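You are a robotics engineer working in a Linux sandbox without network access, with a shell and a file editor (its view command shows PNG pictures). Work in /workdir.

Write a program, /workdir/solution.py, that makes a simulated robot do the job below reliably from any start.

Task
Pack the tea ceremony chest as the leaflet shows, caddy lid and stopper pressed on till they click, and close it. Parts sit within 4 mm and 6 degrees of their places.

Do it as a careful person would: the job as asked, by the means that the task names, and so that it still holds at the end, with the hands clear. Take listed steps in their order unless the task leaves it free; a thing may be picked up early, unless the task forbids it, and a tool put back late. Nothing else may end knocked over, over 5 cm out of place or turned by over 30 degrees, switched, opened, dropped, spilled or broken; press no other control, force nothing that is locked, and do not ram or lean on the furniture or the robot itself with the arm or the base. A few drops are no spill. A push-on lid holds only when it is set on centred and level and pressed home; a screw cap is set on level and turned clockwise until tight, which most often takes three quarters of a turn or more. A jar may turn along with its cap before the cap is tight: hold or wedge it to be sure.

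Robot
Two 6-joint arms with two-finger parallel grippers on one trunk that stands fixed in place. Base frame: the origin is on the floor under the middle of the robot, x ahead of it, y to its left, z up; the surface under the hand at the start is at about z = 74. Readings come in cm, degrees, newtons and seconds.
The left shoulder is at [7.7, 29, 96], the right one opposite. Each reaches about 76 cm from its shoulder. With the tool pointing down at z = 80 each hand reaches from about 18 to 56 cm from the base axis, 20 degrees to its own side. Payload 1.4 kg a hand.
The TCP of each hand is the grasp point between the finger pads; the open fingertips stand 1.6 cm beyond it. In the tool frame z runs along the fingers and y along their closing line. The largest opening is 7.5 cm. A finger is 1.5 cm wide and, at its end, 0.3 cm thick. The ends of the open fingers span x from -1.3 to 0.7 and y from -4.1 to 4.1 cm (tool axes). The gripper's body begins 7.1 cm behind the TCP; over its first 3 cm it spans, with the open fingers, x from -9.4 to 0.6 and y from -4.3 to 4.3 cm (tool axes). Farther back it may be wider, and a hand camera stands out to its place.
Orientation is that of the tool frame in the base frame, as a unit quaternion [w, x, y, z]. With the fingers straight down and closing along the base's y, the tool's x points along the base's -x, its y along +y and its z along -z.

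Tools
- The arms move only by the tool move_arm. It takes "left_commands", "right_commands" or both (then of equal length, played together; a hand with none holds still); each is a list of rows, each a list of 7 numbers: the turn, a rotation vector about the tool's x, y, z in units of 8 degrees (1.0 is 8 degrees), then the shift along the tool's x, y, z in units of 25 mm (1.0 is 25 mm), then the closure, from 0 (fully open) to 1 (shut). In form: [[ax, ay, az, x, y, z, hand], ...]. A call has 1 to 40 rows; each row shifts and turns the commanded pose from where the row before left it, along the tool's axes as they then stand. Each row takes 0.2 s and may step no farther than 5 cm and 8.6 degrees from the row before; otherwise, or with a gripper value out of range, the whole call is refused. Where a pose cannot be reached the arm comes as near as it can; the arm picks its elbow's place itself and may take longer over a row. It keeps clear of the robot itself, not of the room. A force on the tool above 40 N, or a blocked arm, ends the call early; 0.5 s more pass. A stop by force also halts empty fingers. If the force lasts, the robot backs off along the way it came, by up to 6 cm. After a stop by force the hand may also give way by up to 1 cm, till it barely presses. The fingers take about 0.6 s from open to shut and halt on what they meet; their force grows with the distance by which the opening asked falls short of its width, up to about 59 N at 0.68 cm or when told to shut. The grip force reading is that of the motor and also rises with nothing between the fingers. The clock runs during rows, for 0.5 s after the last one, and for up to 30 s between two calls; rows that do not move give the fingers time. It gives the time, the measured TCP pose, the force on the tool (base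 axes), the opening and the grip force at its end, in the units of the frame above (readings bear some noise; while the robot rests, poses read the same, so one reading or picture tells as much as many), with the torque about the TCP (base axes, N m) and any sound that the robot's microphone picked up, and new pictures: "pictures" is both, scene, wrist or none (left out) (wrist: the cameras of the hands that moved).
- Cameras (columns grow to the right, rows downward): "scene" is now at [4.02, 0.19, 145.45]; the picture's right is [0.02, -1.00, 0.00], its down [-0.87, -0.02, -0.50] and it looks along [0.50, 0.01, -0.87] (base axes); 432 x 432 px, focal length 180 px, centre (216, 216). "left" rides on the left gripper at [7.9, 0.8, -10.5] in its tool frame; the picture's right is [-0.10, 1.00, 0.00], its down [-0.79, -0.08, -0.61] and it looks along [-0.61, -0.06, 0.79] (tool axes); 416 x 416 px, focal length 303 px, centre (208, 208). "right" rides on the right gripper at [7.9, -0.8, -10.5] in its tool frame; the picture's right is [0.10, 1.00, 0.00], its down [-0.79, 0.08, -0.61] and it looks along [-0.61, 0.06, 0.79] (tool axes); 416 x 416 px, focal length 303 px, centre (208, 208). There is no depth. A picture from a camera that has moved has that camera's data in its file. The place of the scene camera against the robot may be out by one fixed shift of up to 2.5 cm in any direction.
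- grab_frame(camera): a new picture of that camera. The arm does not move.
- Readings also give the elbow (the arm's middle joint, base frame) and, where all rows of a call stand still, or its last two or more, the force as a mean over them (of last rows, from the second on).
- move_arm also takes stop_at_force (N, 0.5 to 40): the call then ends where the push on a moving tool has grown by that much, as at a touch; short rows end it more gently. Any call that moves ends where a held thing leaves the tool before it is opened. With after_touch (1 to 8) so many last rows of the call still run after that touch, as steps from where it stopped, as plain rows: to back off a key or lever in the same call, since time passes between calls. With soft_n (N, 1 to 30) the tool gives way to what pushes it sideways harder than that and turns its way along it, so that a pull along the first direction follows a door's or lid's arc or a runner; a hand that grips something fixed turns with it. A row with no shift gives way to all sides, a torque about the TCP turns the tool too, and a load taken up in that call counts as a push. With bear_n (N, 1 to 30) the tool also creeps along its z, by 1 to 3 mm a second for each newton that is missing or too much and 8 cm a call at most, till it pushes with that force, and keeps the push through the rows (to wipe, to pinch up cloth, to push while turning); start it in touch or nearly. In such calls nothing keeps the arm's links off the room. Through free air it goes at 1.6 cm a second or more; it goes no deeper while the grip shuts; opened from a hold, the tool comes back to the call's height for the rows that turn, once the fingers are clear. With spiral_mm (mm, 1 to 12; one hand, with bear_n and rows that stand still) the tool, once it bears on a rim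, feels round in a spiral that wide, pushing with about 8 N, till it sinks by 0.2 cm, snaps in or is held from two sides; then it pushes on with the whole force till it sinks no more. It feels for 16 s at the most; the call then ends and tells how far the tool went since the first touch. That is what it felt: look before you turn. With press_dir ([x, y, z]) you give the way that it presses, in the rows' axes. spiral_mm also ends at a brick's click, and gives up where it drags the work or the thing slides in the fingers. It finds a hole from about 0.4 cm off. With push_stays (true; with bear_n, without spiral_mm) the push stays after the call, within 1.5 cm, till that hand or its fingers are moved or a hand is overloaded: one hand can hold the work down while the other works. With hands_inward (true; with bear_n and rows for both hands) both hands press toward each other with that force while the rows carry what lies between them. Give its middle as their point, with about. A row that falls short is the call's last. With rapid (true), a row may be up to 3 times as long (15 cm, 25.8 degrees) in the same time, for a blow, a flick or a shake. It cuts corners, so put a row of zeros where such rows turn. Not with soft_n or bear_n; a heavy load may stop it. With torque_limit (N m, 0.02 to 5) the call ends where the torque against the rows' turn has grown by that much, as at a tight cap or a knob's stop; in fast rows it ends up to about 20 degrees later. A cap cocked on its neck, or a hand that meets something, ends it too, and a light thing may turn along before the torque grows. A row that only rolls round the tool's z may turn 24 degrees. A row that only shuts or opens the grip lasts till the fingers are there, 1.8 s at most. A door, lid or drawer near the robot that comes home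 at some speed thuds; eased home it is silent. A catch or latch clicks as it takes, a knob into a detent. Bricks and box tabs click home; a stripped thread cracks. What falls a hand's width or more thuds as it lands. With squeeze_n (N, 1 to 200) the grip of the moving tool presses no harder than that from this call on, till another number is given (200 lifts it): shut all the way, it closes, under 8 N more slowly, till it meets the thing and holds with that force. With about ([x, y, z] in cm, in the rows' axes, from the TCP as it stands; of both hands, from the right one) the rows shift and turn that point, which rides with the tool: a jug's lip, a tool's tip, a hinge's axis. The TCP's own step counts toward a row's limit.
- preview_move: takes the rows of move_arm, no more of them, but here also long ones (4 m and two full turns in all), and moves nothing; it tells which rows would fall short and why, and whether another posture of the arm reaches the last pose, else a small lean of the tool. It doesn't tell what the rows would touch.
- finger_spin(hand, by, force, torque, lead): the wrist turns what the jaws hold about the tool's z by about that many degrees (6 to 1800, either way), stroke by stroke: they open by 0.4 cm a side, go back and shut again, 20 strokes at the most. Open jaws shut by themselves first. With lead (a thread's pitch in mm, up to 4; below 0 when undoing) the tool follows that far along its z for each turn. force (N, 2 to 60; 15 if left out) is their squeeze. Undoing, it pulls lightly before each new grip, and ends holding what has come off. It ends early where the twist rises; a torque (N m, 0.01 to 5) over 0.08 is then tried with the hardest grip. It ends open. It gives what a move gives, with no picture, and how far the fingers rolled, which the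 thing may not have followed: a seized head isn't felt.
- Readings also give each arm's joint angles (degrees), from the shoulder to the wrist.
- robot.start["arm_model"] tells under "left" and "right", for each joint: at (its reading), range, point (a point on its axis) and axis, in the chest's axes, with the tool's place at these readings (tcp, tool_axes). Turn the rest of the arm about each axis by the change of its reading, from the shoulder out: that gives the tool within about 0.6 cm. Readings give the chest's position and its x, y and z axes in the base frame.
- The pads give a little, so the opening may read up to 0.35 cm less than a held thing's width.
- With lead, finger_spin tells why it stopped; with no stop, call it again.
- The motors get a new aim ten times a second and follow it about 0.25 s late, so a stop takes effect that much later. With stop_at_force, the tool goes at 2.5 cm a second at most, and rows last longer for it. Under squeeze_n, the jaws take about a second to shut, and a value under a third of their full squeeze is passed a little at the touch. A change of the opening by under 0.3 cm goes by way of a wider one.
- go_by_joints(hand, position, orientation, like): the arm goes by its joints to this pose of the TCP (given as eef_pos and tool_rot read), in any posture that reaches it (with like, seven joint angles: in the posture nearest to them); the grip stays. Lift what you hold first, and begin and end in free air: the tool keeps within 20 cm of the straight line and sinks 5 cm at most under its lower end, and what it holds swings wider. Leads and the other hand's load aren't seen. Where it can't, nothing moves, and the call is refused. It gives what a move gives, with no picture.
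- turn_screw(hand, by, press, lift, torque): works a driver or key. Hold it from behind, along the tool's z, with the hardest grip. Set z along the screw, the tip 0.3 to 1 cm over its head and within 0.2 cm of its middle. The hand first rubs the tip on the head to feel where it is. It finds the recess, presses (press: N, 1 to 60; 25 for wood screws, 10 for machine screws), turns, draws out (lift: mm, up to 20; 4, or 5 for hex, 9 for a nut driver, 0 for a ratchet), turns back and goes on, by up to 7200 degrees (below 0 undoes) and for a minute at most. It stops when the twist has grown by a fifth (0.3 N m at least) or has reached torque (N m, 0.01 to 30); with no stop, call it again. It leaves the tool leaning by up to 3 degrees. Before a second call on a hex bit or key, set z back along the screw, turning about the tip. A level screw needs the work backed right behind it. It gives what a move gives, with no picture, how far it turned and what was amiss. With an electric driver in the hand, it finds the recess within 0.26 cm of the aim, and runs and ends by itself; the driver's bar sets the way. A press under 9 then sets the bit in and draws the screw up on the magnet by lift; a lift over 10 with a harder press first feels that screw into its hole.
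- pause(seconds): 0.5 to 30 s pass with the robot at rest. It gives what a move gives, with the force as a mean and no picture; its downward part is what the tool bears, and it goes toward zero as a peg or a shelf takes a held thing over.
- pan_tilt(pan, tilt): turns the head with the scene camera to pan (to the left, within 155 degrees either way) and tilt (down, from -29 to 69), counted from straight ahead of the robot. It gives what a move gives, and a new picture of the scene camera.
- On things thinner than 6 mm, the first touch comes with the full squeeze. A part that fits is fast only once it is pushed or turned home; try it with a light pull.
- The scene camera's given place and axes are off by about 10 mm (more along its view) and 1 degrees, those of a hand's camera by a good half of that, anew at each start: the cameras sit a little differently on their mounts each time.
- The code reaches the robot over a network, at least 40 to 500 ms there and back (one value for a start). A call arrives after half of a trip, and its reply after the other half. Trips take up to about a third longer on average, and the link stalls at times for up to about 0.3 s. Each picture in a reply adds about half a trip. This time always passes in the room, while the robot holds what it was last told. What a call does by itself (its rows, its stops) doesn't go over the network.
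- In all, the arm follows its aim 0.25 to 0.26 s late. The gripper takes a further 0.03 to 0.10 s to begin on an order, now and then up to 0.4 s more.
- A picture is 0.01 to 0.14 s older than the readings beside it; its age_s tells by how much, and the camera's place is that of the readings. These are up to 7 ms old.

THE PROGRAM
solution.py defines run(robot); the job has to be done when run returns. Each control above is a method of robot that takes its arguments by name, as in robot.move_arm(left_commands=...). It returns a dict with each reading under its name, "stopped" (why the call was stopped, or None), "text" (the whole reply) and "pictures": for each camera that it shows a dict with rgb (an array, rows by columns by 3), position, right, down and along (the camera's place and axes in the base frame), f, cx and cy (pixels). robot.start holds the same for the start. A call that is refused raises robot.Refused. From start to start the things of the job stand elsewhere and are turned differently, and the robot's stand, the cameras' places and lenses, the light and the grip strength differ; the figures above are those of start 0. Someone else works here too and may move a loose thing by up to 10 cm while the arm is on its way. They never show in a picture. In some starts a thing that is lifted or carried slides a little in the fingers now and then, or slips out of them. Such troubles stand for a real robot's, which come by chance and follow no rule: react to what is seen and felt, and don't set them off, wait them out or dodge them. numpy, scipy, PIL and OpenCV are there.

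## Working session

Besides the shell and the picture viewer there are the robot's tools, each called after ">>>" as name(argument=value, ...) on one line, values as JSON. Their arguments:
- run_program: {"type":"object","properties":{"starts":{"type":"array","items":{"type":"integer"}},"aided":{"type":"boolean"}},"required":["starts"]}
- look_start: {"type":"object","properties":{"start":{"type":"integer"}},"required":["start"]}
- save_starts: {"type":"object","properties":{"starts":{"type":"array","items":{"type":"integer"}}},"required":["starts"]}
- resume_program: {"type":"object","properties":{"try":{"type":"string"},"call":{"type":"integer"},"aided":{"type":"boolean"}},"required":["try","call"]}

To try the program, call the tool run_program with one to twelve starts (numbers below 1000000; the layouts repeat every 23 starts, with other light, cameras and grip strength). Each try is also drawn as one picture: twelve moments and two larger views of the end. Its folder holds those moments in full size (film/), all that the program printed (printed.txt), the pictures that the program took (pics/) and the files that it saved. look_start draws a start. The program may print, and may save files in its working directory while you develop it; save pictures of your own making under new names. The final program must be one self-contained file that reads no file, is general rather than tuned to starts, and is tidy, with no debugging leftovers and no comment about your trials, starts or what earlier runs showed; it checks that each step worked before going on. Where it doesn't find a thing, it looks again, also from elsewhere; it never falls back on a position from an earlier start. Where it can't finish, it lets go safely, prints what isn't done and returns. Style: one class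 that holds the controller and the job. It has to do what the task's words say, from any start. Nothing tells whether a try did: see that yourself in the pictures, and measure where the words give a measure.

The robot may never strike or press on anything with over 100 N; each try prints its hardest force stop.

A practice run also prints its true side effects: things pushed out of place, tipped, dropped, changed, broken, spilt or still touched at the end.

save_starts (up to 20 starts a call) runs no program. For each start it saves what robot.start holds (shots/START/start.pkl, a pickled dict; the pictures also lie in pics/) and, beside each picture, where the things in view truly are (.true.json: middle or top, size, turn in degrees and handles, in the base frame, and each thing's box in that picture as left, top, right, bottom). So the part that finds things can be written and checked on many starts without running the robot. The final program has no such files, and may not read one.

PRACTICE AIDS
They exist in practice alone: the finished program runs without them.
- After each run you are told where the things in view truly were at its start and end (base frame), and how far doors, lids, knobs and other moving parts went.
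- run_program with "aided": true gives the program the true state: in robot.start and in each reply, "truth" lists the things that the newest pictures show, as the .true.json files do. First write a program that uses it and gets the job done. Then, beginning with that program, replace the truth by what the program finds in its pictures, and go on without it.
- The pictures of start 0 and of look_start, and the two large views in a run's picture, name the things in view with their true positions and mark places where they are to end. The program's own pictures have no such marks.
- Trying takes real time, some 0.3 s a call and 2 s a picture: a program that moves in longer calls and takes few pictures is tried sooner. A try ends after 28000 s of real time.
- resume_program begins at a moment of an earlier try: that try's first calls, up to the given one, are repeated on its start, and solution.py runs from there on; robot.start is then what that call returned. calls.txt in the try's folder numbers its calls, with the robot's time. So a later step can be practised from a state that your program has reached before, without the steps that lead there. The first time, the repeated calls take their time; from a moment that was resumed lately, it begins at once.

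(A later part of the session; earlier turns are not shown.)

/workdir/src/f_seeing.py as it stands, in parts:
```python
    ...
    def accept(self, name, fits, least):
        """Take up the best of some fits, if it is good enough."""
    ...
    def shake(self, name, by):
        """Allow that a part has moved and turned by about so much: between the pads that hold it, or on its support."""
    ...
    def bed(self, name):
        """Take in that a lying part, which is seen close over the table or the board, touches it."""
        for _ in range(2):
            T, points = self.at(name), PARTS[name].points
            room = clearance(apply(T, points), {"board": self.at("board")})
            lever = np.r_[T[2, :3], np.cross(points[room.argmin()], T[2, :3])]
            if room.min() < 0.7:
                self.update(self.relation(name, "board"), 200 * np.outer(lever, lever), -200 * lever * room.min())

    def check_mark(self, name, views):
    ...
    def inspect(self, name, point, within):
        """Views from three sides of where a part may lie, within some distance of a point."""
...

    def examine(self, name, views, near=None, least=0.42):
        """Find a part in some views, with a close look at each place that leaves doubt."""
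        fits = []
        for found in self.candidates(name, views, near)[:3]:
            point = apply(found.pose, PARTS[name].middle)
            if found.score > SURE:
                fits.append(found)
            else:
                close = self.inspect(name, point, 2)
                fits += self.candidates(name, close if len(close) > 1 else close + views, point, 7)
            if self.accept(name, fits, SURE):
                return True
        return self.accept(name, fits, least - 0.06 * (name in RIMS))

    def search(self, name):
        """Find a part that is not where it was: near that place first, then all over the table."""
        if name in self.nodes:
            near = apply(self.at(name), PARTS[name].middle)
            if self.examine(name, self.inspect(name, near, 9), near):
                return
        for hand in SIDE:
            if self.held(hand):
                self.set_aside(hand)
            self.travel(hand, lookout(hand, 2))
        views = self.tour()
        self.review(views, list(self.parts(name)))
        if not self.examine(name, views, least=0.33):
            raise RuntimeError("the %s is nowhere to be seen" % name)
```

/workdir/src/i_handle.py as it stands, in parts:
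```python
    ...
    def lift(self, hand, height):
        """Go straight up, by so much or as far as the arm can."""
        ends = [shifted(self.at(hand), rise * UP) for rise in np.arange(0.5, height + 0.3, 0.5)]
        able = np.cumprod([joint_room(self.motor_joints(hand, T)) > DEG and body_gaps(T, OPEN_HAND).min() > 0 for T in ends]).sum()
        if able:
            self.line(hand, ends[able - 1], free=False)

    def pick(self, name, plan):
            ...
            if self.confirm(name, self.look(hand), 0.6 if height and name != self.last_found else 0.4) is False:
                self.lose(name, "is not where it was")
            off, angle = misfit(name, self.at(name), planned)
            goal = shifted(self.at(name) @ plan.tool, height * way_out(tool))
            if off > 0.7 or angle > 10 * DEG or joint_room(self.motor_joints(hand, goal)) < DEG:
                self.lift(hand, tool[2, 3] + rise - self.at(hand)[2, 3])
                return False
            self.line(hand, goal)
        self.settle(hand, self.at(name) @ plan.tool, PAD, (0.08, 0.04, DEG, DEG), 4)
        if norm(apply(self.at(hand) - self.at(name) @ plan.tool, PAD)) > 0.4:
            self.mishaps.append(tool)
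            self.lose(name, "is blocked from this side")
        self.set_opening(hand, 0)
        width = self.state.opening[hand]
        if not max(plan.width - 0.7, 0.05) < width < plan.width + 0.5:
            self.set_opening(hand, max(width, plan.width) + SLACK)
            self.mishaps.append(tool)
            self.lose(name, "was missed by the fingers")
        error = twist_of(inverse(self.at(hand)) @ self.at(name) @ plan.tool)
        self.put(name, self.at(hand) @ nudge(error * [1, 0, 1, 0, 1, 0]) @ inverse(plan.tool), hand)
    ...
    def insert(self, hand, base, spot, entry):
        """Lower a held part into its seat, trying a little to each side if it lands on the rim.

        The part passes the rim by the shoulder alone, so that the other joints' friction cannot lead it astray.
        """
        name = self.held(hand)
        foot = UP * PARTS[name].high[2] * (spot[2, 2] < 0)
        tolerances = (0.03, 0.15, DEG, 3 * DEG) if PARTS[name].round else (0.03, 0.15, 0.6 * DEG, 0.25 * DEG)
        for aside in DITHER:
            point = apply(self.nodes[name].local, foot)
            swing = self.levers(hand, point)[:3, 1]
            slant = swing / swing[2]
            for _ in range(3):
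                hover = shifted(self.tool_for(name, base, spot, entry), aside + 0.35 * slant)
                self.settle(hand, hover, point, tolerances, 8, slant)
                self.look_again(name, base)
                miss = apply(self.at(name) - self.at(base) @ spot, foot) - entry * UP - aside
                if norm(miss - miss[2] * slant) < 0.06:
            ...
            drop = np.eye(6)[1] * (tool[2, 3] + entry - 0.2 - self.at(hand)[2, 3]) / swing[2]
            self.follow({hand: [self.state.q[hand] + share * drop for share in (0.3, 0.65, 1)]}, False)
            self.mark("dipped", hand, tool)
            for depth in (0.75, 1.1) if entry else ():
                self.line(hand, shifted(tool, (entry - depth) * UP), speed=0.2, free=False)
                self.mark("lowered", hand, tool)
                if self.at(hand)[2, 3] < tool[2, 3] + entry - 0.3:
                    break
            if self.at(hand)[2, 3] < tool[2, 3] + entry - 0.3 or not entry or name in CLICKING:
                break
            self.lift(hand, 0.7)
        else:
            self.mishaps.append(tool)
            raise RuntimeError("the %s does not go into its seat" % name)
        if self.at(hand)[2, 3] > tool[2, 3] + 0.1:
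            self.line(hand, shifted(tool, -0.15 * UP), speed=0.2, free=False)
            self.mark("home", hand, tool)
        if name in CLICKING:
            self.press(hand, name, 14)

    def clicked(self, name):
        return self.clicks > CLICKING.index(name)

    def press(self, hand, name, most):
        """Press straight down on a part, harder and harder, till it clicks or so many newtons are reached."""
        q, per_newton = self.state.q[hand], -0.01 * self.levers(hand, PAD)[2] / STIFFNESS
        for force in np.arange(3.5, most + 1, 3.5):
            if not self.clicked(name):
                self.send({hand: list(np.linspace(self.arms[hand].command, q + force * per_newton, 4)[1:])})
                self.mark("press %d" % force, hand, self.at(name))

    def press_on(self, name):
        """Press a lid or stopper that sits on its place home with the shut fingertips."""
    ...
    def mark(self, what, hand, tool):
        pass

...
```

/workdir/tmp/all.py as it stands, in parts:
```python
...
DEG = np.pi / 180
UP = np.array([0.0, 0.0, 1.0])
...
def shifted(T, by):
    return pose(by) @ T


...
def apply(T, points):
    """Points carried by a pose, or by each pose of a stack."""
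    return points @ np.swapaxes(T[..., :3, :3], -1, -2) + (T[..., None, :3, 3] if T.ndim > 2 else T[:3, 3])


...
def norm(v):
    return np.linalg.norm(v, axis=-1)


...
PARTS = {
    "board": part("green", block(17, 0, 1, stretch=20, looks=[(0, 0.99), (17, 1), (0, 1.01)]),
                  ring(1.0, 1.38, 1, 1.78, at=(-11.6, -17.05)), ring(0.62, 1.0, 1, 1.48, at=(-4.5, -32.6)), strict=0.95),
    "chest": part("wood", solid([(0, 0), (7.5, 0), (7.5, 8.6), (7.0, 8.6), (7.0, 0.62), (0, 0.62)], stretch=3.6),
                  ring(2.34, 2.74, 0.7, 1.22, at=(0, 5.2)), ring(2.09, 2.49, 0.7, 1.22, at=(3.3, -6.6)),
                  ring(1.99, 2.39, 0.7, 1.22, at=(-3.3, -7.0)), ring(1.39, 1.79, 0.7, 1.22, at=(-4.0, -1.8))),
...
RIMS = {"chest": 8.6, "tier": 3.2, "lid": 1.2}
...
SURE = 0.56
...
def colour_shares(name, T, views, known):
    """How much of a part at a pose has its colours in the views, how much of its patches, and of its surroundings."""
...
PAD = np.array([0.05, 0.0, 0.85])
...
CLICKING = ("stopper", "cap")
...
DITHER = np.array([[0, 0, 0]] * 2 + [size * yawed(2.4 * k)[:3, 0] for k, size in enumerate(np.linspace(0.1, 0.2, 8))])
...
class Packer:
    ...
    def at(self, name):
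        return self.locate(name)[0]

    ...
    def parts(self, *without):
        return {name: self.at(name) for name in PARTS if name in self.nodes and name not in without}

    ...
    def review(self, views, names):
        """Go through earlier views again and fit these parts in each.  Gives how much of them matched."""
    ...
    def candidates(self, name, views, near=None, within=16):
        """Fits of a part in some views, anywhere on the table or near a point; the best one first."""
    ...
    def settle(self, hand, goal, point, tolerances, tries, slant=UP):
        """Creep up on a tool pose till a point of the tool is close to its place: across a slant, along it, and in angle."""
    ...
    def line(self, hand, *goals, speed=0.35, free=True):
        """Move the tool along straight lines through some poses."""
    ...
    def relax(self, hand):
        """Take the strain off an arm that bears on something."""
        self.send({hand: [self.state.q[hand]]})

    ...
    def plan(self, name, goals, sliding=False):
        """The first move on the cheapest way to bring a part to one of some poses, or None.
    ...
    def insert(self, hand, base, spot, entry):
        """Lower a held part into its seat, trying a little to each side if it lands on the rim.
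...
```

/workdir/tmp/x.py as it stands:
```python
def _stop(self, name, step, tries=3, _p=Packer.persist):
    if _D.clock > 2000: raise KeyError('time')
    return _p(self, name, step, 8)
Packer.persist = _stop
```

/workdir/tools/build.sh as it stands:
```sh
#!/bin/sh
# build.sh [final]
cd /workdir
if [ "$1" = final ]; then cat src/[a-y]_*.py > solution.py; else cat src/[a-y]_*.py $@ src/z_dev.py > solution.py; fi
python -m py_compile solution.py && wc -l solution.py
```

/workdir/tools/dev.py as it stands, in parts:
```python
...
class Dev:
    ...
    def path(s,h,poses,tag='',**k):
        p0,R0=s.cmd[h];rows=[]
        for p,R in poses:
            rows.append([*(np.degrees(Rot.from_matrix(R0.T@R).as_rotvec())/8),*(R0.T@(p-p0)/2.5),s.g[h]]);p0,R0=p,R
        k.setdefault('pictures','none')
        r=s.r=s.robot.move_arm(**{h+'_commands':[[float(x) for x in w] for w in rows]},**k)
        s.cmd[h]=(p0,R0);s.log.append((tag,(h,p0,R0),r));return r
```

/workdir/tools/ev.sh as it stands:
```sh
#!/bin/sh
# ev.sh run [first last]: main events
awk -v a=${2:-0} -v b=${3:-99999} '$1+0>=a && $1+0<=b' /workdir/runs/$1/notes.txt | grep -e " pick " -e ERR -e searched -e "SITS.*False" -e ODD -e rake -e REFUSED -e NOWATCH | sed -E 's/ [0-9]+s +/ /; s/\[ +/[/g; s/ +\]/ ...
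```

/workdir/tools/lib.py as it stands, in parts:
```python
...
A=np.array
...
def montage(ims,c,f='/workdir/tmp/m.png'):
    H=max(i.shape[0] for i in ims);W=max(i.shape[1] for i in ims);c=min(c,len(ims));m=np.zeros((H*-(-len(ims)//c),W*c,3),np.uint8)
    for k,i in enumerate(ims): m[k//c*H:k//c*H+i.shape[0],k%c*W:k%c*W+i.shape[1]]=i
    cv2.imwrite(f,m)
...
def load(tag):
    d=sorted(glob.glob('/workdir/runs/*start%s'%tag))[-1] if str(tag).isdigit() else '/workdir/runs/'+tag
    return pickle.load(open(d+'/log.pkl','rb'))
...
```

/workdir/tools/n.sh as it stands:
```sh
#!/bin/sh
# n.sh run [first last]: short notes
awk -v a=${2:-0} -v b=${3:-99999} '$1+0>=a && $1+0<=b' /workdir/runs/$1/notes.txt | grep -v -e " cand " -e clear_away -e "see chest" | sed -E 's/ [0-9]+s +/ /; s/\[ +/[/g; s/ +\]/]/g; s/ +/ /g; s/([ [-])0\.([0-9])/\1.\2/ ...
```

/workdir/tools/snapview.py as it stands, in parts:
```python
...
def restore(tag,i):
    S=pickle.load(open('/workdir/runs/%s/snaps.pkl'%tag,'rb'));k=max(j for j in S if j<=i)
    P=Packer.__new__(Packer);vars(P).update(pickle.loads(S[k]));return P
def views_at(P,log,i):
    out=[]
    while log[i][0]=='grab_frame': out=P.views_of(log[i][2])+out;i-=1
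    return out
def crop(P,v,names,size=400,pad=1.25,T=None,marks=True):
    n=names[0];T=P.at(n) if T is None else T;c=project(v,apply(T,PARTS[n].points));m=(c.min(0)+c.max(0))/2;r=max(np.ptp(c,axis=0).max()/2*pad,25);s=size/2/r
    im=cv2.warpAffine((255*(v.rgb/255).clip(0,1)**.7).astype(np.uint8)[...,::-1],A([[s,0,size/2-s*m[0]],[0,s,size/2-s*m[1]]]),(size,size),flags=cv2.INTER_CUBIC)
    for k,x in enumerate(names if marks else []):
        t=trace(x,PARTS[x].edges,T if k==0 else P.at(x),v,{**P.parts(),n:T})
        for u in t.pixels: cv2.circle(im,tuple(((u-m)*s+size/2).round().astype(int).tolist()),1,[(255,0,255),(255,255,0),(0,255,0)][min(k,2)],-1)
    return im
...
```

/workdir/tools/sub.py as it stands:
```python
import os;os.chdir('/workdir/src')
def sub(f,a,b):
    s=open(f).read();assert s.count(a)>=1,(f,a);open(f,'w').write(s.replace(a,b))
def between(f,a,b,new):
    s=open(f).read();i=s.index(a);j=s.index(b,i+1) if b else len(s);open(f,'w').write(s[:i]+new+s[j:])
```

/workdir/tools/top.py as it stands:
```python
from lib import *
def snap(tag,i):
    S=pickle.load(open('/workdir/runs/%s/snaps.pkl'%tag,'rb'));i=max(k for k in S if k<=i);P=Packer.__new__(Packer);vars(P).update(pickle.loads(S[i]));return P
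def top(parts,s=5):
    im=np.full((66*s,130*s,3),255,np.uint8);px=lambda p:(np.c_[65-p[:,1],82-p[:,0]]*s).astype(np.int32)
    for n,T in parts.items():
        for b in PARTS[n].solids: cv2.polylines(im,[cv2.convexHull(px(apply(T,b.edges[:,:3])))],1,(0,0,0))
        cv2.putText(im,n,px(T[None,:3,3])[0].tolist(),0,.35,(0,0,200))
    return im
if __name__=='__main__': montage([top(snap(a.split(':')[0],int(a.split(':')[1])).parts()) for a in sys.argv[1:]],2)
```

```bash
cd /workdir/tools && for r in 21 22; do echo == $r; ./ev.sh 028_start$r | cut -c1-120; done
```

```text
== 21
41 pick lid left h2.3 p20 last at [39.1 -3.46 74.9] t0 TRUE [40.0 -3.0 76.3] 0
60 pick tube left h3.7 p-50 last at [52.5 5.44 77.8] t95 TRUE [56.3 -33.0 77.5] 0
63 ERR pick the tube is not where it was
117 searched tube 52 [55.1 -33.7 75.] TRUE [56.3 -33.0 77.5]
117 pick chest right h7.0 p25 last at [57.2 -3.68 75.0] t0 TRUE [58.0 -3.0 79.3] 0
133 pick tube right h4.4 p25 last at [55.1 -33.7 75.] t0 TRUE [56.3 -33.0 77.5] 0
178 pick bowl right h4.7 p40 last at [68.1 -31.6 73.9] t0 TRUE [69.3 -30.7 76.8] 0
181 ERR pick the bowl is not where it was
200 searched bowl 18 [68.1 -31.5 74.] TRUE [69.3 -30.7 76.8]
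200 pick bowl right h4.7 p40 last at [68.1 -31.5 74.] t0 TRUE [69.3 -30.7 76.8] 0
246 pick holder left h3.3 p20 last at [32.3 20.8 75.0] t0 TRUE [32.9 21.2 77.0] 0
278 pick jar right h4.8 p15 last at [32.4 -27.8 75.0] t1 TRUE [33.6 -27.4 77.5] 0
320 pick stopper right h1.8 p15 last at [40.4 -39.7 75.] t0 TRUE [41.7 -39.2 76.1] 0
359 ODD {'heard': 'snap'}
362 pick pad right h1.1 p15 last at [55.2 -20.0 75.0] t0 TRUE [56.2 -19.4 75.4] 0
399 SITS pad False bel [0.01 -0.22 -0.13] t0.9 TRUE [-0.2 -0.2 0.] t0
399 pick pad right h1.1 p15 last at [39.8 3.1 77.1] t1 TRUE [40.6 3.5 77.6] 0
409 ERR pick the pad is blocked from this side
420 searched pad 10 [39.9 3.04 76.9] TRUE [40.6 3.5 77.6]
422 SITS pad False bel [0.05 -0.35 -0.43] t2.3 TRUE [-0.2 -0.2 0.] t0
422 pick pad left h1.1 p15 last at [40.0 3.01 76.8] t2 TRUE [40.6 3.5 77.6] 0
462 pick whisk right h5.8 p15 last at [41.9 -45.7 73.9] t0 TRUE [43.3 -45.2 77.4] 0
503 pick caddy right h2.3 p20 last at [44.7 -20.5 74.9] t0 TRUE [45.8 -20.0 76.6] 0
551 SITS caddy False bel [0.06 0.19 0.03] t0.7 TRUE [0.1 0.2 0.02] t0
551 pick caddy right h2.3 p20 last at [40.1 3.47 78.1] t1 TRUE [41.0 3.9 79.7] 0
587 pick linen right h4.8 p20 last at [61.2 -21.6 75.0] t1 TRUE [62.2 -20.9 78.0] 0
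618 pick cap right h1.1 p25 last at [58.5 -51.7 74.0] t0 TRUE [59.9 -50.9 75.0] 0
621 ERR pick the cap is not where it was
631 searched cap 9 [58.5 -51.6 74.] TRUE [59.9 -50.9 75.0]
631 pick cap right h1.1 p25 last at [58.5 -51.6 74.] t0 TRUE [59.9 -50.9 75.0] 0
680 ODD {'heard': 'snap'}
687 pick tier left h2.1 p20 last at [57.5 21.5 75.0] t0 TRUE [58.0 22.2 76.6] 0
704 pick tier left h1.7 p25 last at [55.4 25.4 75.0] t0 TRUE [56.0 26.0 76.6] 0
739 pick fan left h1.1 p0 last at [39.2 20.2 75.] t0 TRUE [39.8 20.6 75.8] 0
785 pick case left h1.5 p30 last at [45.0 24.0 75.0] t0 TRUE [45.5 24.5 75.8] 0
820 pick lid left h2.3 p25 last at [34.3 51.5 73.9] t0 TRUE [34.5 51.9 75.3] 0
831 left row 11
831 ERR set_down the lid slipped
850 searched lid 19 [32.1 49.3 74.] TRUE [32.3 49.7 75.3]
850 pick lid left h2.3 p25 last at [32.1 49.3 74.] t0 TRUE [32.3 49.7 75.3] 0
== 22
23 pick lid left h2.3 p15 last at [39.2 6.89 74.9] t0 TRUE [40.0 7.0 76.3] 0
32 left row 6
32 ERR move the lid slipped
44 searched lid 10 [39.2 6.92 75.] TRUE [40.0 7.0 76.3]
44 pick lid right h2.3 p25 last at [39.2 6.92 75.] t0 TRUE [40.0 7.0 76.3] 0
65 pick chest left h7.0 p30 last at [57.2 6.85 75.0] t0 TRUE [56.3 4.4 79.3] 0
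68 ERR pick the chest is not where it was
79 searched chest 9 [55.5 4.3 75.] TRUE [56.3 4.4 79.3]
79 pick chest left h7.0 p30 last at [55.5 4.3 75.] t0 TRUE [56.3 4.4 79.3] 0
91 pick tube right h4.4 p25 last at [56.2 -27.7 75.] t0 TRUE [57.1 -27.5 77.5] 0
126 pick bowl right h4.7 p25 last at [45.9 -12.7 75.0] t0 TRUE [46.8 -12.6 77.8] 0
163 pick holder left h3.3 p5 last at [45.2 22.9 75.0] t0 TRUE [46.0 23.0 77.0] 0
197 pick jar right h4.8 p15 last at [32.4 -24.8 74.8] t3 TRUE [33.3 -24.7 77.5] 0
240 pick stopper right h1.8 p15 last at [37.4 -13.3 75.] t0 TRUE [38.3 -13.2 76.1] 0
280 ODD {'heard': 'snap'}
283 pick pad right h1.1 p20 last at [57.2 -37.6 74.] t0 TRUE [58.0 -37.3 74.4] 0
298 left row 22
298 ERR set_down the pad slipped
309 searched pad 10 [50.7 -5.45 75.] TRUE [51.5 -5.7 75.4]
309 pick pad right h1.1 p15 last at [50.7 -5.45 75.] t0 TRUE [51.5 -5.7 75.4] 0
362 pick whisk right h5.8 p20 last at [39.2 -31.9 74.] t0 TRUE [40.1 -31.7 77.4] 0
403 pick caddy right h2.3 p25 last at [49.6 -22.2 75.] t0 TRUE [50.5 -22.1 76.6] 0
440 pick linen right h4.8 p45 last at [65.3 -9.52 75.0] t2 TRUE [66.0 -9.4 78.0] 0
482 pick cap right h1.1 p60 last at [65.9 -22.0 75.0] t27 TRUE [67.0 -21.9 75.9] 24
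538 ODD {'heard': 'snap'}
543 SITS cap False bel [0.5 0.41 0.11] t0.8 TRUE [0. 0. 0.] t0
543 pick cap right h1.1 p30 last at [40.4 10.0 80.9] t1 TRUE [41.2 10.2 81.8] 0
580 pick tier left h2.1 p15 last at [57.3 32.0 75.0] t0 TRUE [58.0 32.2 76.6] 0
592 pick tier left h1.7 p15 last at [54.5 31.4 75.0] t0 TRUE [55.2 31.6 76.6] 0
638 pick fan left h1.5 p15 last at [37.3 37. 75.] t0 TRUE [38.1 37.0 75.8] 0
673 pick case left h1.5 p15 last at [44.8 34.5 75.0] t0 TRUE [45.5 34.5 75.8] 0
725 pick lid right h2.3 p30 last at [33.8 -48.3 73.9] t0 TRUE [34.7 -48.2 75.3] 0
```

```bash
cd /workdir/tools && for r in 1 3; do echo == $r; ./ev.sh 028_start$r | cut -c1-120; done; ./ev.sh 028_start16 0 424 | grep -e pad -e ERR
```

```text
== 1
14 pick lid left h2.3 p15 last at [34.7 2. 74.9] t0 TRUE [35.0 2.0 76.3] 0
35 pick chest right h7.0 p30 last at [52.7 2.02 75.0] t0 TRUE [53.0 2.0 79.3] 0
48 pick tube right h4.4 p25 last at [58.9 -37.7 74.] t0 TRUE [59.0 -37.7 76.5] 0
87 pick bowl right h4.7 p25 last at [54.2 -21.9 75.] t0 TRUE [54.5 -22.0 77.8] 0
136 pick holder left h3.3 p5 last at [30.4 21.3 75.] t0 TRUE [30.7 21.3 77.0] 0
172 pick jar right h4.8 p15 last at [44.1 -28.7 75.] t0 TRUE [44.3 -28.7 77.5] 0
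219 pick stopper right h1.8 p15 last at [25.9 -35.7 74.] t0 TRUE [26.1 -35.7 75.1] 0
262 ODD {'heard': 'snap'}
265 rake pad
279 searched pad 9 [68.1 -24.6 74.] TRUE [68.3 -24.7 74.4]
279 pick pad right h1.0 p40 stage at [68.1 -24.6 74.] t0 TRUE [68.3 -24.7 74.4] 0
298 pick pad right h1.1 p15 last at [49.2 -22.0 74.9] t0 TRUE [49.4 -22.0 75.4] 0
331 SITS pad False bel [-0.12 -0.05 -0.14] t0.4 TRUE [-0.2 -0.2 0.] t0
331 pick pad right h1.1 p15 last at [39.0 3.84 77.0] t1 TRUE [39.3 3.7 77.6] 0
362 pick whisk right h5.8 p15 last at [43.7 -41.2 74.] t0 TRUE [43.9 -41.2 77.4] 0
402 pick caddy right h2.3 p25 last at [38.2 -16.0 75.] t0 TRUE [38.5 -16.0 76.6] 0
439 pick linen right h4.8 p15 last at [31.5 -32.3 75.] t0 TRUE [31.7 -32.3 78.0] 0
472 rake cap
472 ERR rake the cap lies where no grip brings it to its place
481 searched cap 9 [26.9 -15.3 74.9] TRUE [26.8 -15.2 75.8]
481 pick cap right h1.1 p-30 stage at [26.9 -15.3 74.9] t23 TRUE [26.8 -15.2 75.8] 22
504 pick cap right h1.1 p15 last at [29.4 -42.0 74.] t0 TRUE [29.6 -41.9 75.0] 0
551 ODD {'heard': 'snap'}
556 pick tier left h1.7 p20 last at [52.7 27.2 75.0] t0 TRUE [53.0 27.2 76.6] 0
599 pick fan left h1.1 p5 last at [31.8 35.1 74.9] t4 TRUE [31.9 35.1 75.8] 0
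637 pick case left h1.5 p25 last at [40.2 29.5 75.] t0 TRUE [40.5 29.5 75.8] 0
682 pick lid left h2.3 p20 last at [29.2 56.9 73.9] t0 TRUE [29.5 57.0 75.3] 0
== 3
23 pick lid left h2.3 p15 last at [33.4 2.29 75.0] t0 TRUE [33.6 2.8 76.3] 0
45 pick chest right h7.0 p30 last at [52.8 1.5 75.0] t0 TRUE [53.0 2.0 79.3] 0
61 pick tube right h2.5 p45 last at [63.0 -25.0 74.5] t16 TRUE [63.9 -24.5 76.9] 16
103 pick bowl right h4.7 p25 last at [51.1 -18.0 75.0] t0 TRUE [51.3 -17.5 77.8] 0
138 pick holder left h3.3 p10 last at [25.9 24.0 74.] t0 TRUE [26.0 24.4 76.0] 0
175 pick jar right h4.8 p30 last at [64.2 -34.5 74.] t0 TRUE [64.4 -34.0 76.5] 0
207 pick stopper right h1.8 p15 last at [45.5 -41.3 74.] t0 TRUE [45.9 -40.9 75.1] 0
252 SITS stopper False bel [-0.03 -0.03 0.51] t4.2 TRUE [0.2 0.2 -0.02] t62
252 pick stopper right h1.8 p15 last at [36.4 -7.5 80.4] t4 TRUE [36.8 -6.9 81.3] 62
255 ERR pick the stopper is not where it was
265 searched stopper 9 [35.8 -7.87 80.8] TRUE [36.8 -6.9 81.3]
267 SITS stopper False bel [0.2 0.25 0.89] t60.4 TRUE [0.2 0.2 -0.02] t62
267 pick stopper left h1.8 p45 last at [35.8 -7.86 80.8] t60 TRUE [36.8 -6.9 81.3] 62
310 ODD {'heard': 'snap'}
313 pick pad right h1.1 p15 last at [51.7 -36.2 74.7] t21 TRUE [52.0 -35.9 75.1] 21
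359 pick whisk right h5.8 p15 last at [42.0 -24.0 74.9] t0 TRUE [42.4 -23.6 78.4] 0
412 pick caddy right h2.3 p25 last at [40.5 -15.4 74.9] t0 TRUE [40.8 -15.0 76.6] 0
461 pick linen right h4.8 p15 last at [24.8 -29.6 74.] t0 TRUE [25.1 -29.2 77.0] 0
464 ERR pick the linen is not where it was
474 searched linen 9 [24.8 -29.5 74.] TRUE [25.1 -29.2 77.0]
474 pick linen right h4.8 p15 last at [24.8 -29.5 74.] t0 TRUE [25.1 -29.2 77.0] 0
520 pick cap right h1.1 p15 last at [29.2 -41.4 73.9] t0 TRUE [29.6 -41.0 75.0] 0
555 ODD {'heard': 'snap'}
560 SITS cap False bel [0.11 0.11 0.11] t0.6 TRUE [0. 0. 0.] t0
560 pick cap right h1.1 p20 last at [39.9 4.63 80.8] t0 TRUE [40.0 5.1 81.8] 0
593 pick tier left h1.7 p20 last at [53.0 26.7 75.] t0 TRUE [53.0 27.2 76.6] 0
637 pick fan left h1.1 p5 last at [33.7 37.4 74.9] t2 TRUE [33.7 37.8 75.8] 0
674 pick case left h1.5 p20 last at [39.3 34.9 75.0] t7 TRUE [39.1 35.3 75.8] 0
721 pick lid left h2.3 p20 last at [29.7 56.6 73.9] t0 TRUE [29.6 57.0 75.3] 0
731 ERR pick the lid is blocked from this side
750 searched lid 18 [29.6 56.6 74.] TRUE [29.6 57.0 75.3]
750 pick lid left h2.3 p15 last at [29.6 56.6 74.] t0 TRUE [29.6 57.0 75.3] 0
242 pick pad right h1.1 p20 last at [60.5 -43.5 74.] t0 TRUE [60.8 -43.5 74.4] 0
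252 ERR pick the pad is blocked from this side
262 searched pad 9 [60.5 -43.5 74.] TRUE [60.8 -43.5 74.4]
262 pick pad right h1.1 p20 last at [60.5 -43.5 74.] t0 TRUE [60.8 -43.5 74.4] 0
```

```bash
cd /workdir/tools && grep "cand tube" ../runs/028_start21/notes.txt | cut -c1-140; ./n.sh 028_start3 218 252 | cut -c1-170;  echo; ./n.sh 028_start16 242 252| cut -c1-170; echo;  ./n.sh 028_start3 721 731| cut -c1-170; cat blk.py
```

```text
14 50s    cand tube 0.48 [ 55.1 -33.7  75.1] t1 0.23 [55.3  5.2 77.9] t105
23 97s    cand tube 0.48 [ 55.1 -33.7  75.1] t1 0.26 [56.4 12.7 75.8] t89
32 129s    cand tube 0.50 [ 55.2 -33.7  74.9] t1
41 148s    cand tube 0.56 [52.6  5.4 77.9] t95
74 216s    cand tube 0.45 [52.8  5.4 76.9] t92
83 243s    cand tube 0.30 [54.   5.4 76.7] t91 0.29 [54.9 12.5 76.8] t88
99 308s    cand tube 0.53 [ 55.1 -33.8  75.1] t1 0.39 [55.4  5.2 77.7] t103
108 340s    cand tube 0.51 [ 55.2 -33.7  75. ] t0
117 359s    cand tube 0.37 [53.2 12.5 76.1] t89
224 see jar True l72/43 r84/86 bel [.05 .09 .01] t0.6 TRUE [0. .1 -.02] t0
224 see stopper True - r84/41 bel [-.07 -.11 4.54] t2.4 TRUE [-.2 -.2 4.68] t1
227 see jar True l70/44 r82/76 bel [.03 .08 .01] t0.5 TRUE [0. .1 -.02] t0
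227 see stopper True l44/11 r90/41 bel [.07 .06 1.6] t0.5 TRUE [0. -.1 1.78] t1
235 settle 8 [.03 .06 -.08]
237 see jar True l64/36 r85/70 bel [.02 .07 .02] t0.4 TRUE [0. .1 -.02] t0
237 see stopper True l32/12 r86/42 bel [.1 .18 .91] t0.1 TRUE [0. 0. 1.08] t1
238 settle 1 [-.04 -.02 -0.]
240 see jar True l69/39 r79/68 bel [.01 .06 .01] t0.5 TRUE [0. .1 -.02] t0
240 see stopper True l31/13 r86/42 bel [.03 .09 1.] t0.4 TRUE [-.1 -.1 1.18] t1
241 @dipped tool [-.17 -.14 .38] F [-2.6, -1.9, 1.6] bel [-.21 -.11 .38] t0.7 TRUE [-.3 -.2 .58] t2
242 @lowered tool [-.13 -.1 .33] F [1.0, .6, 6.2] bel [-.16 -.06 .33] t0.6 TRUE [-.3 -.2 .58] t2
243 @home tool [-.1 -.08 .32] F [-.4, -1.1, 5.5] bel [-.13 -.04 .32] t0.5 TRUE [-.2 -.2 .58] t2
244 @press 3 tool [-.18 -.16 2.65] F [1.2, -.7, 4.4] bel [-.13 -.04 .34] t0.5 TRUE [-.2 -.2 .58] t2
245 @press 7 tool [-.18 -.16 2.65] F [1.3, 1.1, 6.6] bel [-.17 -.06 .29] t0.5 TRUE [-.2 -.2 .58] t2
246 @press 10 tool [-.17 -.15 2.65] F [-.9, -1.4, 10.4] bel [-.18 -.08 .25] t0.7 TRUE [-.2 -.2 .58] t2
247 @press 14 tool [-.18 -.15 2.65] F [1.5, .4, 14.1] bel [-.2 -.12 .2] t0.7 TRUE [-.2 -.2 .58] t2
252 see stopper True l31/29 r65/54 l50/30 r63/50 l41/34 r66/51 bel [-.03 -.03 .51] t4.2 TRUE [.2 .2 -.02] t62
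252 SITS stopper False bel [-.03 -.03 .51] t4.2 TRUE [.2 .2 -.02] t62
252 pick stopper right h1.8 p15 last at [36.46 -7.5 80.47] t4 TRUE [36.8, -6.9, 81.3] 62

242 == pad pack
242 pick pad right h1.1 p20 last at [60.5 -43.55 74.] t0 TRUE [60.8, -43.5, 74.4] 0
245 see pad True r87/99 
247 see pad True r82/107 
252 settle 4 [.13 -.12 1.07]
252 ERR pick the pad is blocked from this side

721 see tier True l73/530 r69/708 bel [-.08 .01 .01] t0.1 y-.1 TRUE [0. 0. 0.] t0 y180
721 see case True l86/158 r81/89 bel [-.11 -.08 .06] t0.2 y-.1 TRUE [-.2 -.1 -.02] t0 y0
721 SITS case True bel [-.11 -.08 .06] t0.2 y-.1 TRUE [-.2 -.1 -.02] t0 y0
721 == lid pack
721 pick lid left h2.3 p20 last at [29.73 56.67 73.98] t0 TRUE [29.6, 57.0, 75.3] 0
724 see lid True l74/267 
726 see lid True l71/258 
731 settle 4 [-.01 .01 .48]
731 ERR pick the lid is blocked from this side
from top import *
for a in sys.argv[1:]:
    tag,i,h,n=a.split(':');i=int(i);P=snap(tag,i);l=load(tag);j=max(k for k in range(i) if l[k][0]=='grab_frame');print('==',a)
    for k in [j-1,*range(j+1,i+1)]:
        c,kw,r=l[k];P.note(r);rows=kw.get(h+'_commands');t={SH.get(x['name']):x for x in r.get('truth') or []}.get(n)
        print(k,apply(P.at(h),PAD),'q',(P.state.q[h]/DEG).round(1),'F',r[h+'_wrist_force'],rows and (P.at(h)[:3,:3]@A(rows)[:,3:6].sum(0)*2.5).round(2).tolist(),t and t['centre'])
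    B=hand_balls(P.state.opening[h]);pts=apply(P.at(h),B[:,:3]);o={m:distance(m,T,pts)-B[:,3] for m,T in P.parts().items()};o['table']=pts[:,2]-74-B[:,3];o['body']=body_gaps(P.at(h),B)
    print('  open',P.state.opening[h],*['%s %.2f %s'%(m,d.min(),B[d.argmin(),:3].round(1)) for m,d in o.items() if d.min()<1.5],'armgap %.1f'%P.arm_gap(h,[P.state.q[h]]))
    B=P.body(h)[:-len(HAND_BALLS)];print('  links',*['%s %.1f #%d'%(m,d.min(),d.argmin()) for m,d in {m:distance(m,T,B[:,:3])-B[:,3] for m,T in P.parts().items()}.items() if d.min()<3])
```

```bash
cd /workdir/tools && rm -f ../tmp/m.png; cat > ../tmp/q.py <<'E'
import sys;sys.path.insert(0,'/workdir/tools')
from snapview import *
tag='028_start21';log=load(tag);P=restore(tag,41);ims=[]
for calls,pt in (((17,20,23),[55.1,-33.7,77.5]),((35,38,41),[53,5.4,78])):
    V=[v for i in calls for v in views_at(P,log,i)];P.review(V,list(P.parts('tube')));known=P.parts('tube')
    f=P.candidates('tube',V,A(pt),7)[0];print('%.2f m%.2f d%.2f n%d sh%.2f'%(f.score,f.match,f.detail,f.count,f.share),colour_shares('tube',f.pose,V,known),V[0].gains)
    ims+=[crop(P,v,['tube'],270,1.8,f.pose) for v in V]
montage(ims,6)
E
python ../tmp/q.py; python blk.py 028_start16:252:right:pad 028_start3:731:left:lid | cut -c1-170; grep -h -A3 "@press 14" ../runs/02[2-8]*/notes.txt | grep -e "@press 14" -e snap | sed -E 's/ +/ /g' | cut -c1-140 | tail -30
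```

```text
== 028_start16:252:right:pad
246 [ 60.08 -43.38  76.14] q [-14.2  70.4  41.6  48.5  83.7 -22.2] F [1.0, 0.4, 0.6] [-0.44, 0.3, -4.21] [60.8, -43.5, 74.4]
248 [ 60.27 -43.37  75.79] q [-14.4  70.4  42.5  47.1  82.9 -22.5] F [3.7, -1.4, 6.9] [0.33, -0.13, -1.3] [60.8, -43.5, 74.4]
249 [ 60.26 -43.37  75.91] q [-14.3  70.2  42.7  47.1  83.  -22.3] F [0.4, -0.3, 1.2] [0.65, -0.27, 2.22] [60.8, -43.5, 74.4]
250 [ 60.74 -43.57  75.77] q [-14.4  70.2  43.1  45.4  83.3 -22.3] F [-0.5, 0.1, 0.2] [-0.07, -0.02, -0.62] [60.8, -43.5, 74.4]
251 [ 60.78 -43.58  76.  ] q [-14.3  70.2  42.5  46.   83.3 -22.3] F [0.8, 0.0, 0.5] [-0.12, 0.14, 0.3] [60.8, -43.5, 74.4]
252 [ 60.71 -43.65  76.03] q [-14.3  70.2  42.5  46.2  83.6 -22.3] F [-3.5, 0.2, 1.3] [-0.17, -0.04, -0.32] [60.8, -43.5, 74.4]
  open 6.56 board 0.38 [0.6 3.4 1.6] pad 1.11 [0.6 3.3 1.6] table 1.12 [ 0.6 -3.4  1.6] armgap 33.8
  links
== 028_start3:731:left:lid
725 [29.75 56.87 78.32] q [-47.9  24.3 121.6  14.4  91.5  -5.4] F [-0.4, -0.2, 3.2] [0.02, 0.36, -2.94] [29.6, 57.0, 75.3]
727 [29.85 56.9  76.66] q [-47.8  27.  122.5  10.8  91.5  -5.3] F [0.8, 0.5, 2.9] [0.25, -0.24, -1.63] [29.6, 57.0, 75.3]
728 [29.6  56.62 76.67] q [-47.8  26.9 122.3  12.   91.5  -5.1] F [-0.4, -0.5, -1.8] [0.18, 0.42, 1.05] [29.6, 57.0, 75.3]
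729 [29.77 56.8  76.8 ] q [-47.9  26.9 121.9  12.   91.5  -5. ] F [-0.2, -1.2, -0.3] [0.18, 0.23, 0.12] [29.6, 57.0, 75.3]
730 [29.68 56.63 76.78] q [-47.8  26.9 121.9  12.5  91.3  -5.1] F [0.2, 0.2, -0.5] [-0.3, -0.5, -0.18] [29.6, 57.0, 75.3]
731 [29.67 56.68 76.77] q [-47.9  26.9 121.9  12.4  91.3  -5.3] F [1.3, 0.4, -0.1] [0.04, 0.2, 0.05] [29.6, 57.0, 75.3]
  open 3.91 lid 0.73 [0.6 2.  1.6] armgap 31.1
  links
359 567s @press 14 tool [-0.46 -0.16 2.47] F [1.0, 0.4, 12.9] bel [-0.28 -0.02 -0.13] t1.7 TRUE [ 0. -0.1 -0.02] t3
635 897s @press 14 tool [-0.02 -0.01 1.65] F [1.6, 1.7, 12.2] bel [-0.04 0.07 -0.11] t0.8 TRUE [0. 0. 0.] t1
270 448s @press 14 tool [-0.54 -0.36 2.6 ] F [0.3, -0.1, 11.8] bel [-0.1 -0.02 -0.37] t0.6 TRUE [-0.1 0. -0.02] t2
476 703s @press 14 tool [-0.08 -0.08 1.71] F [-2.5, -3.8, 12.9] bel [ 0.15 0.12 -0.14] t2.1 TRUE [0. 0. 0.] t0
491 700s @press 14 tool [-0.02 -0.22 2.02] F [0.9, 0.6, 12.9] bel [-0.12 0.07 -0.2 ] t1.2 TRUE [0. 0. 0.] t1
402 671s @press 14 tool [-0.41 -0.37 1.44] F [1.0, 0.5, 13.7] bel [-0.04 -0. -0.25] t0.3 TRUE [0. 0. 0.] t0
293 460s @press 14 tool [-0.31 -0.3 2.35] F [-2.5, -2.0, 12.3] bel [-0.17 -0.05 -0.24] t0.1 TRUE [0. 0.1 0.08] t1
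638 970s @press 14 tool [ 0.05 -0.01 1.92] F [1.7, -0.9, 11.3] bel [ 0.06 -0.07 0.14] t3.1 TRUE [0. 0. 0.] t2
640 972s ODD {'heard': 'snap'}
616 1165s @press 14 tool [-0.21 -0.2 1.67] F [-2.6, -3.1, 11.6] bel [ 0.13 0.17 -0.15] t0.8 TRUE [0. 0. 0.] t1
523 786s @press 14 tool [-0.22 -0.2 1.68] F [-4.4, -3.2, 12.4] bel [ 0.18 0.21 -0.21] t0.9 TRUE [0. 0. 0.] t0
255 407s @press 14 tool [ 0.01 -0.6 2.07] F [0.2, 1.7, 10.2] bel [-0.26 -0.14 0.09] t6.3 TRUE [-0.1 -0.1 0.08] t7
573 845s @press 14 tool [-0.28 -0.36 1.5 ] F [0.6, 0.9, 13.4] bel [-0.09 0.01 -0.46] t1.3 TRUE [0. 0. 0.] t0
668 1250s @press 14 tool [-0.01 0.01 2.06] F [0.3, -1.1, 11.9] bel [-0.47 -0.09 -0.28] t1.6 TRUE [-0.5 -0.2 -0.1] t9
538 791s @press 14 tool [-0.54 -0.05 1.58] F [1.8, 1.3, 12.8] bel [-0.05 0.1 -0.3 ] t3.6 TRUE [-0. -0.2 0. ] t3
247 408s @press 14 tool [-0.18 -0.15 2.65] F [1.5, 0.4, 14.1] bel [-0.2 -0.12 0.2 ] t0.7 TRUE [-0.2 -0.2 0.58] t2Traceback (most recent call last):
  File "/workdir/tools/../tmp/q.py", line 6, in <module>
    f=P.candidates('tube',V,A(pt),7)[0];print('%.2f m%.2f d%.2f n%d sh%.2f'%(f.score,f.match,f.detail,f.count,f.share),colour_shares('tube',f.pose,V,known),V[0].gains)
      ~~~~~~~~~~~~~~~~~~~~~~~~~~~~~~^^^
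IndexError: list index out of range
```

View /workdir/tmp/m.png

```text
The path /workdir/tmp/m.png does not exist. Please provide a valid path.
```

```bash
cd /workdir/tools && rm -f ../tmp/m.png; sed -i 's/for v in views_at(P,log,i)\]/for v in (P.note(log[i-1][2]),views_at(P,log,i))[1]]/' ../tmp/q.py; python ../tmp/q.py
```

```text
0.57 m0.61 d0.12 n108 sh0.83 [0.81 1.   0.21] [1.17 1.14 1.2 ]
0.56 m0.61 d0.10 n224 sh0.73 [0.58 1.   0.14] [1.19 1.21 1.32]
```

View /workdir/tmp/m.png

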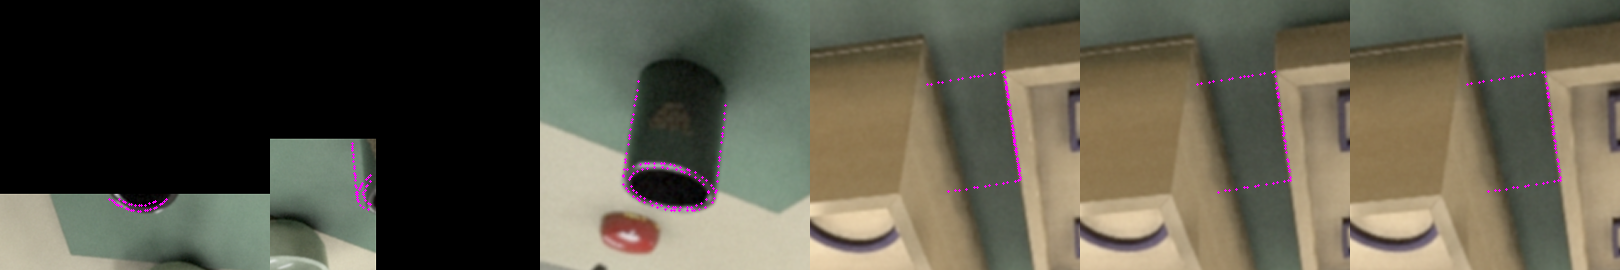

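```bash
cd /workdir/tools && rm -f ../tmp/m.png; sed -i 's/(((17,20,23),\[55.1,-33.7,77.5\]),((35,38,41),\[53,5.4,78\]))/(((26,29,32),[55.1,-33.7,77.5]),)/; s/270,1.8/400,1.4/' ../tmp/q.py; python ../tmp/q.py
```

```text
0.51 m0.51 d0.05 n367 sh1.00 [0.73 1.   0.24] [1.17 1.14 1.2 ]
```

View /workdir/tmp/m.png

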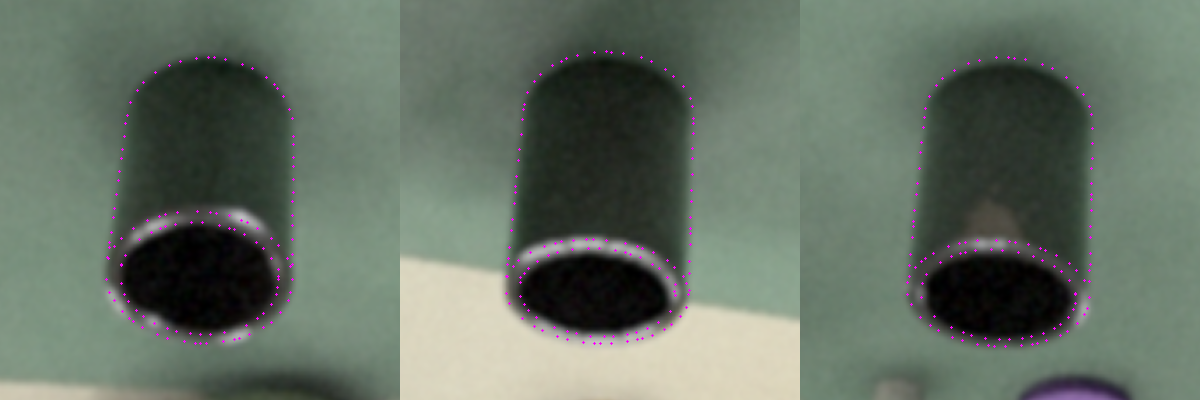

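```bash
cd /workdir/src && PYTHONPATH=../tools python - <<'E'
from sub import *
between('f_seeing.py','    def examine(','    def search(','''    def examine(self, name, views, near=None, least=0.42):
        """Find a part in some views, with a close look at each place that leaves doubt."""
        fits, guesses = [], self.candidates(name, views, near)[:3]
        for guess, rival in zip(guesses, [other.score for other in guesses[1:]] + [0]):
            point = apply(guess.pose, PARTS[name].middle)
            if guess.score > SURE:
                fits.append(guess)
            else:
                close = self.inspect(name, point, 2)
                fits += self.candidates(name, close if len(close) > 1 else close + views, point, 7)
            if self.accept(name, fits, np.clip(rival + 0.2, least - 0.06 * (name in RIMS), SURE)):
                return True
        return False

''')
sub('i_handle.py','''        self.settle(hand, self.at(name) @ plan.tool, PAD, (0.08, 0.04, DEG, DEG), 4)
        if norm(apply(self.at(hand) - self.at(name) @ plan.tool, PAD)) > 0.4:
            self.mishaps.append(tool)
''','''        for _ in range(2):
            self.settle(hand, self.at(name) @ plan.tool, PAD, (0.08, 0.04, DEG, DEG), 4)
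            if norm(apply(self.at(hand) - self.at(name) @ plan.tool, PAD)) < 0.4:
                break
        else:
            self.mishaps.append(tool)
''')
sub('i_handle.py','        for aside in DITHER:\n','        for attempt, aside in enumerate(DITHER):\n')
between('i_handle.py','            if self.at(hand)[2, 3] < tool[2, 3] + entry - 0.3 or not entry or name in CLICKING:','    def clicked(','''            if self.at(hand)[2, 3] < tool[2, 3] + entry - 0.3 or not entry or name in CLICKING:
                if self.at(hand)[2, 3] > tool[2, 3] + 0.1:
                    self.line(hand, shifted(tool, -0.15 * UP), speed=0.2, free=False)
                    self.mark("home", hand, tool)
                seated = self.at(hand)[2, 3] < tool[2, 3] + 0.2 + 0.1 * attempt
                if name not in CLICKING or self.press(hand, name, 14) or seated:
                    return
                self.relax(hand)
                self.shake(name, 0.15)
            self.lift(hand, 0.7)
        self.mishaps.append(tool)
        raise RuntimeError("the %s does not go into its seat" % name)

''')
sub('i_handle.py','''till it clicks or so many newtons are reached."""''','''up to so many newtons.  True once it clicks."""''')
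sub('i_handle.py','''                self.mark("press %d" % force, hand, self.at(name))
''','''                self.mark("press %d" % force, hand, self.at(name))
        return self.clicked(name)
''')
E
cd .. && tools/build.sh tmp/x.py
```

```text
2360 solution.py
```

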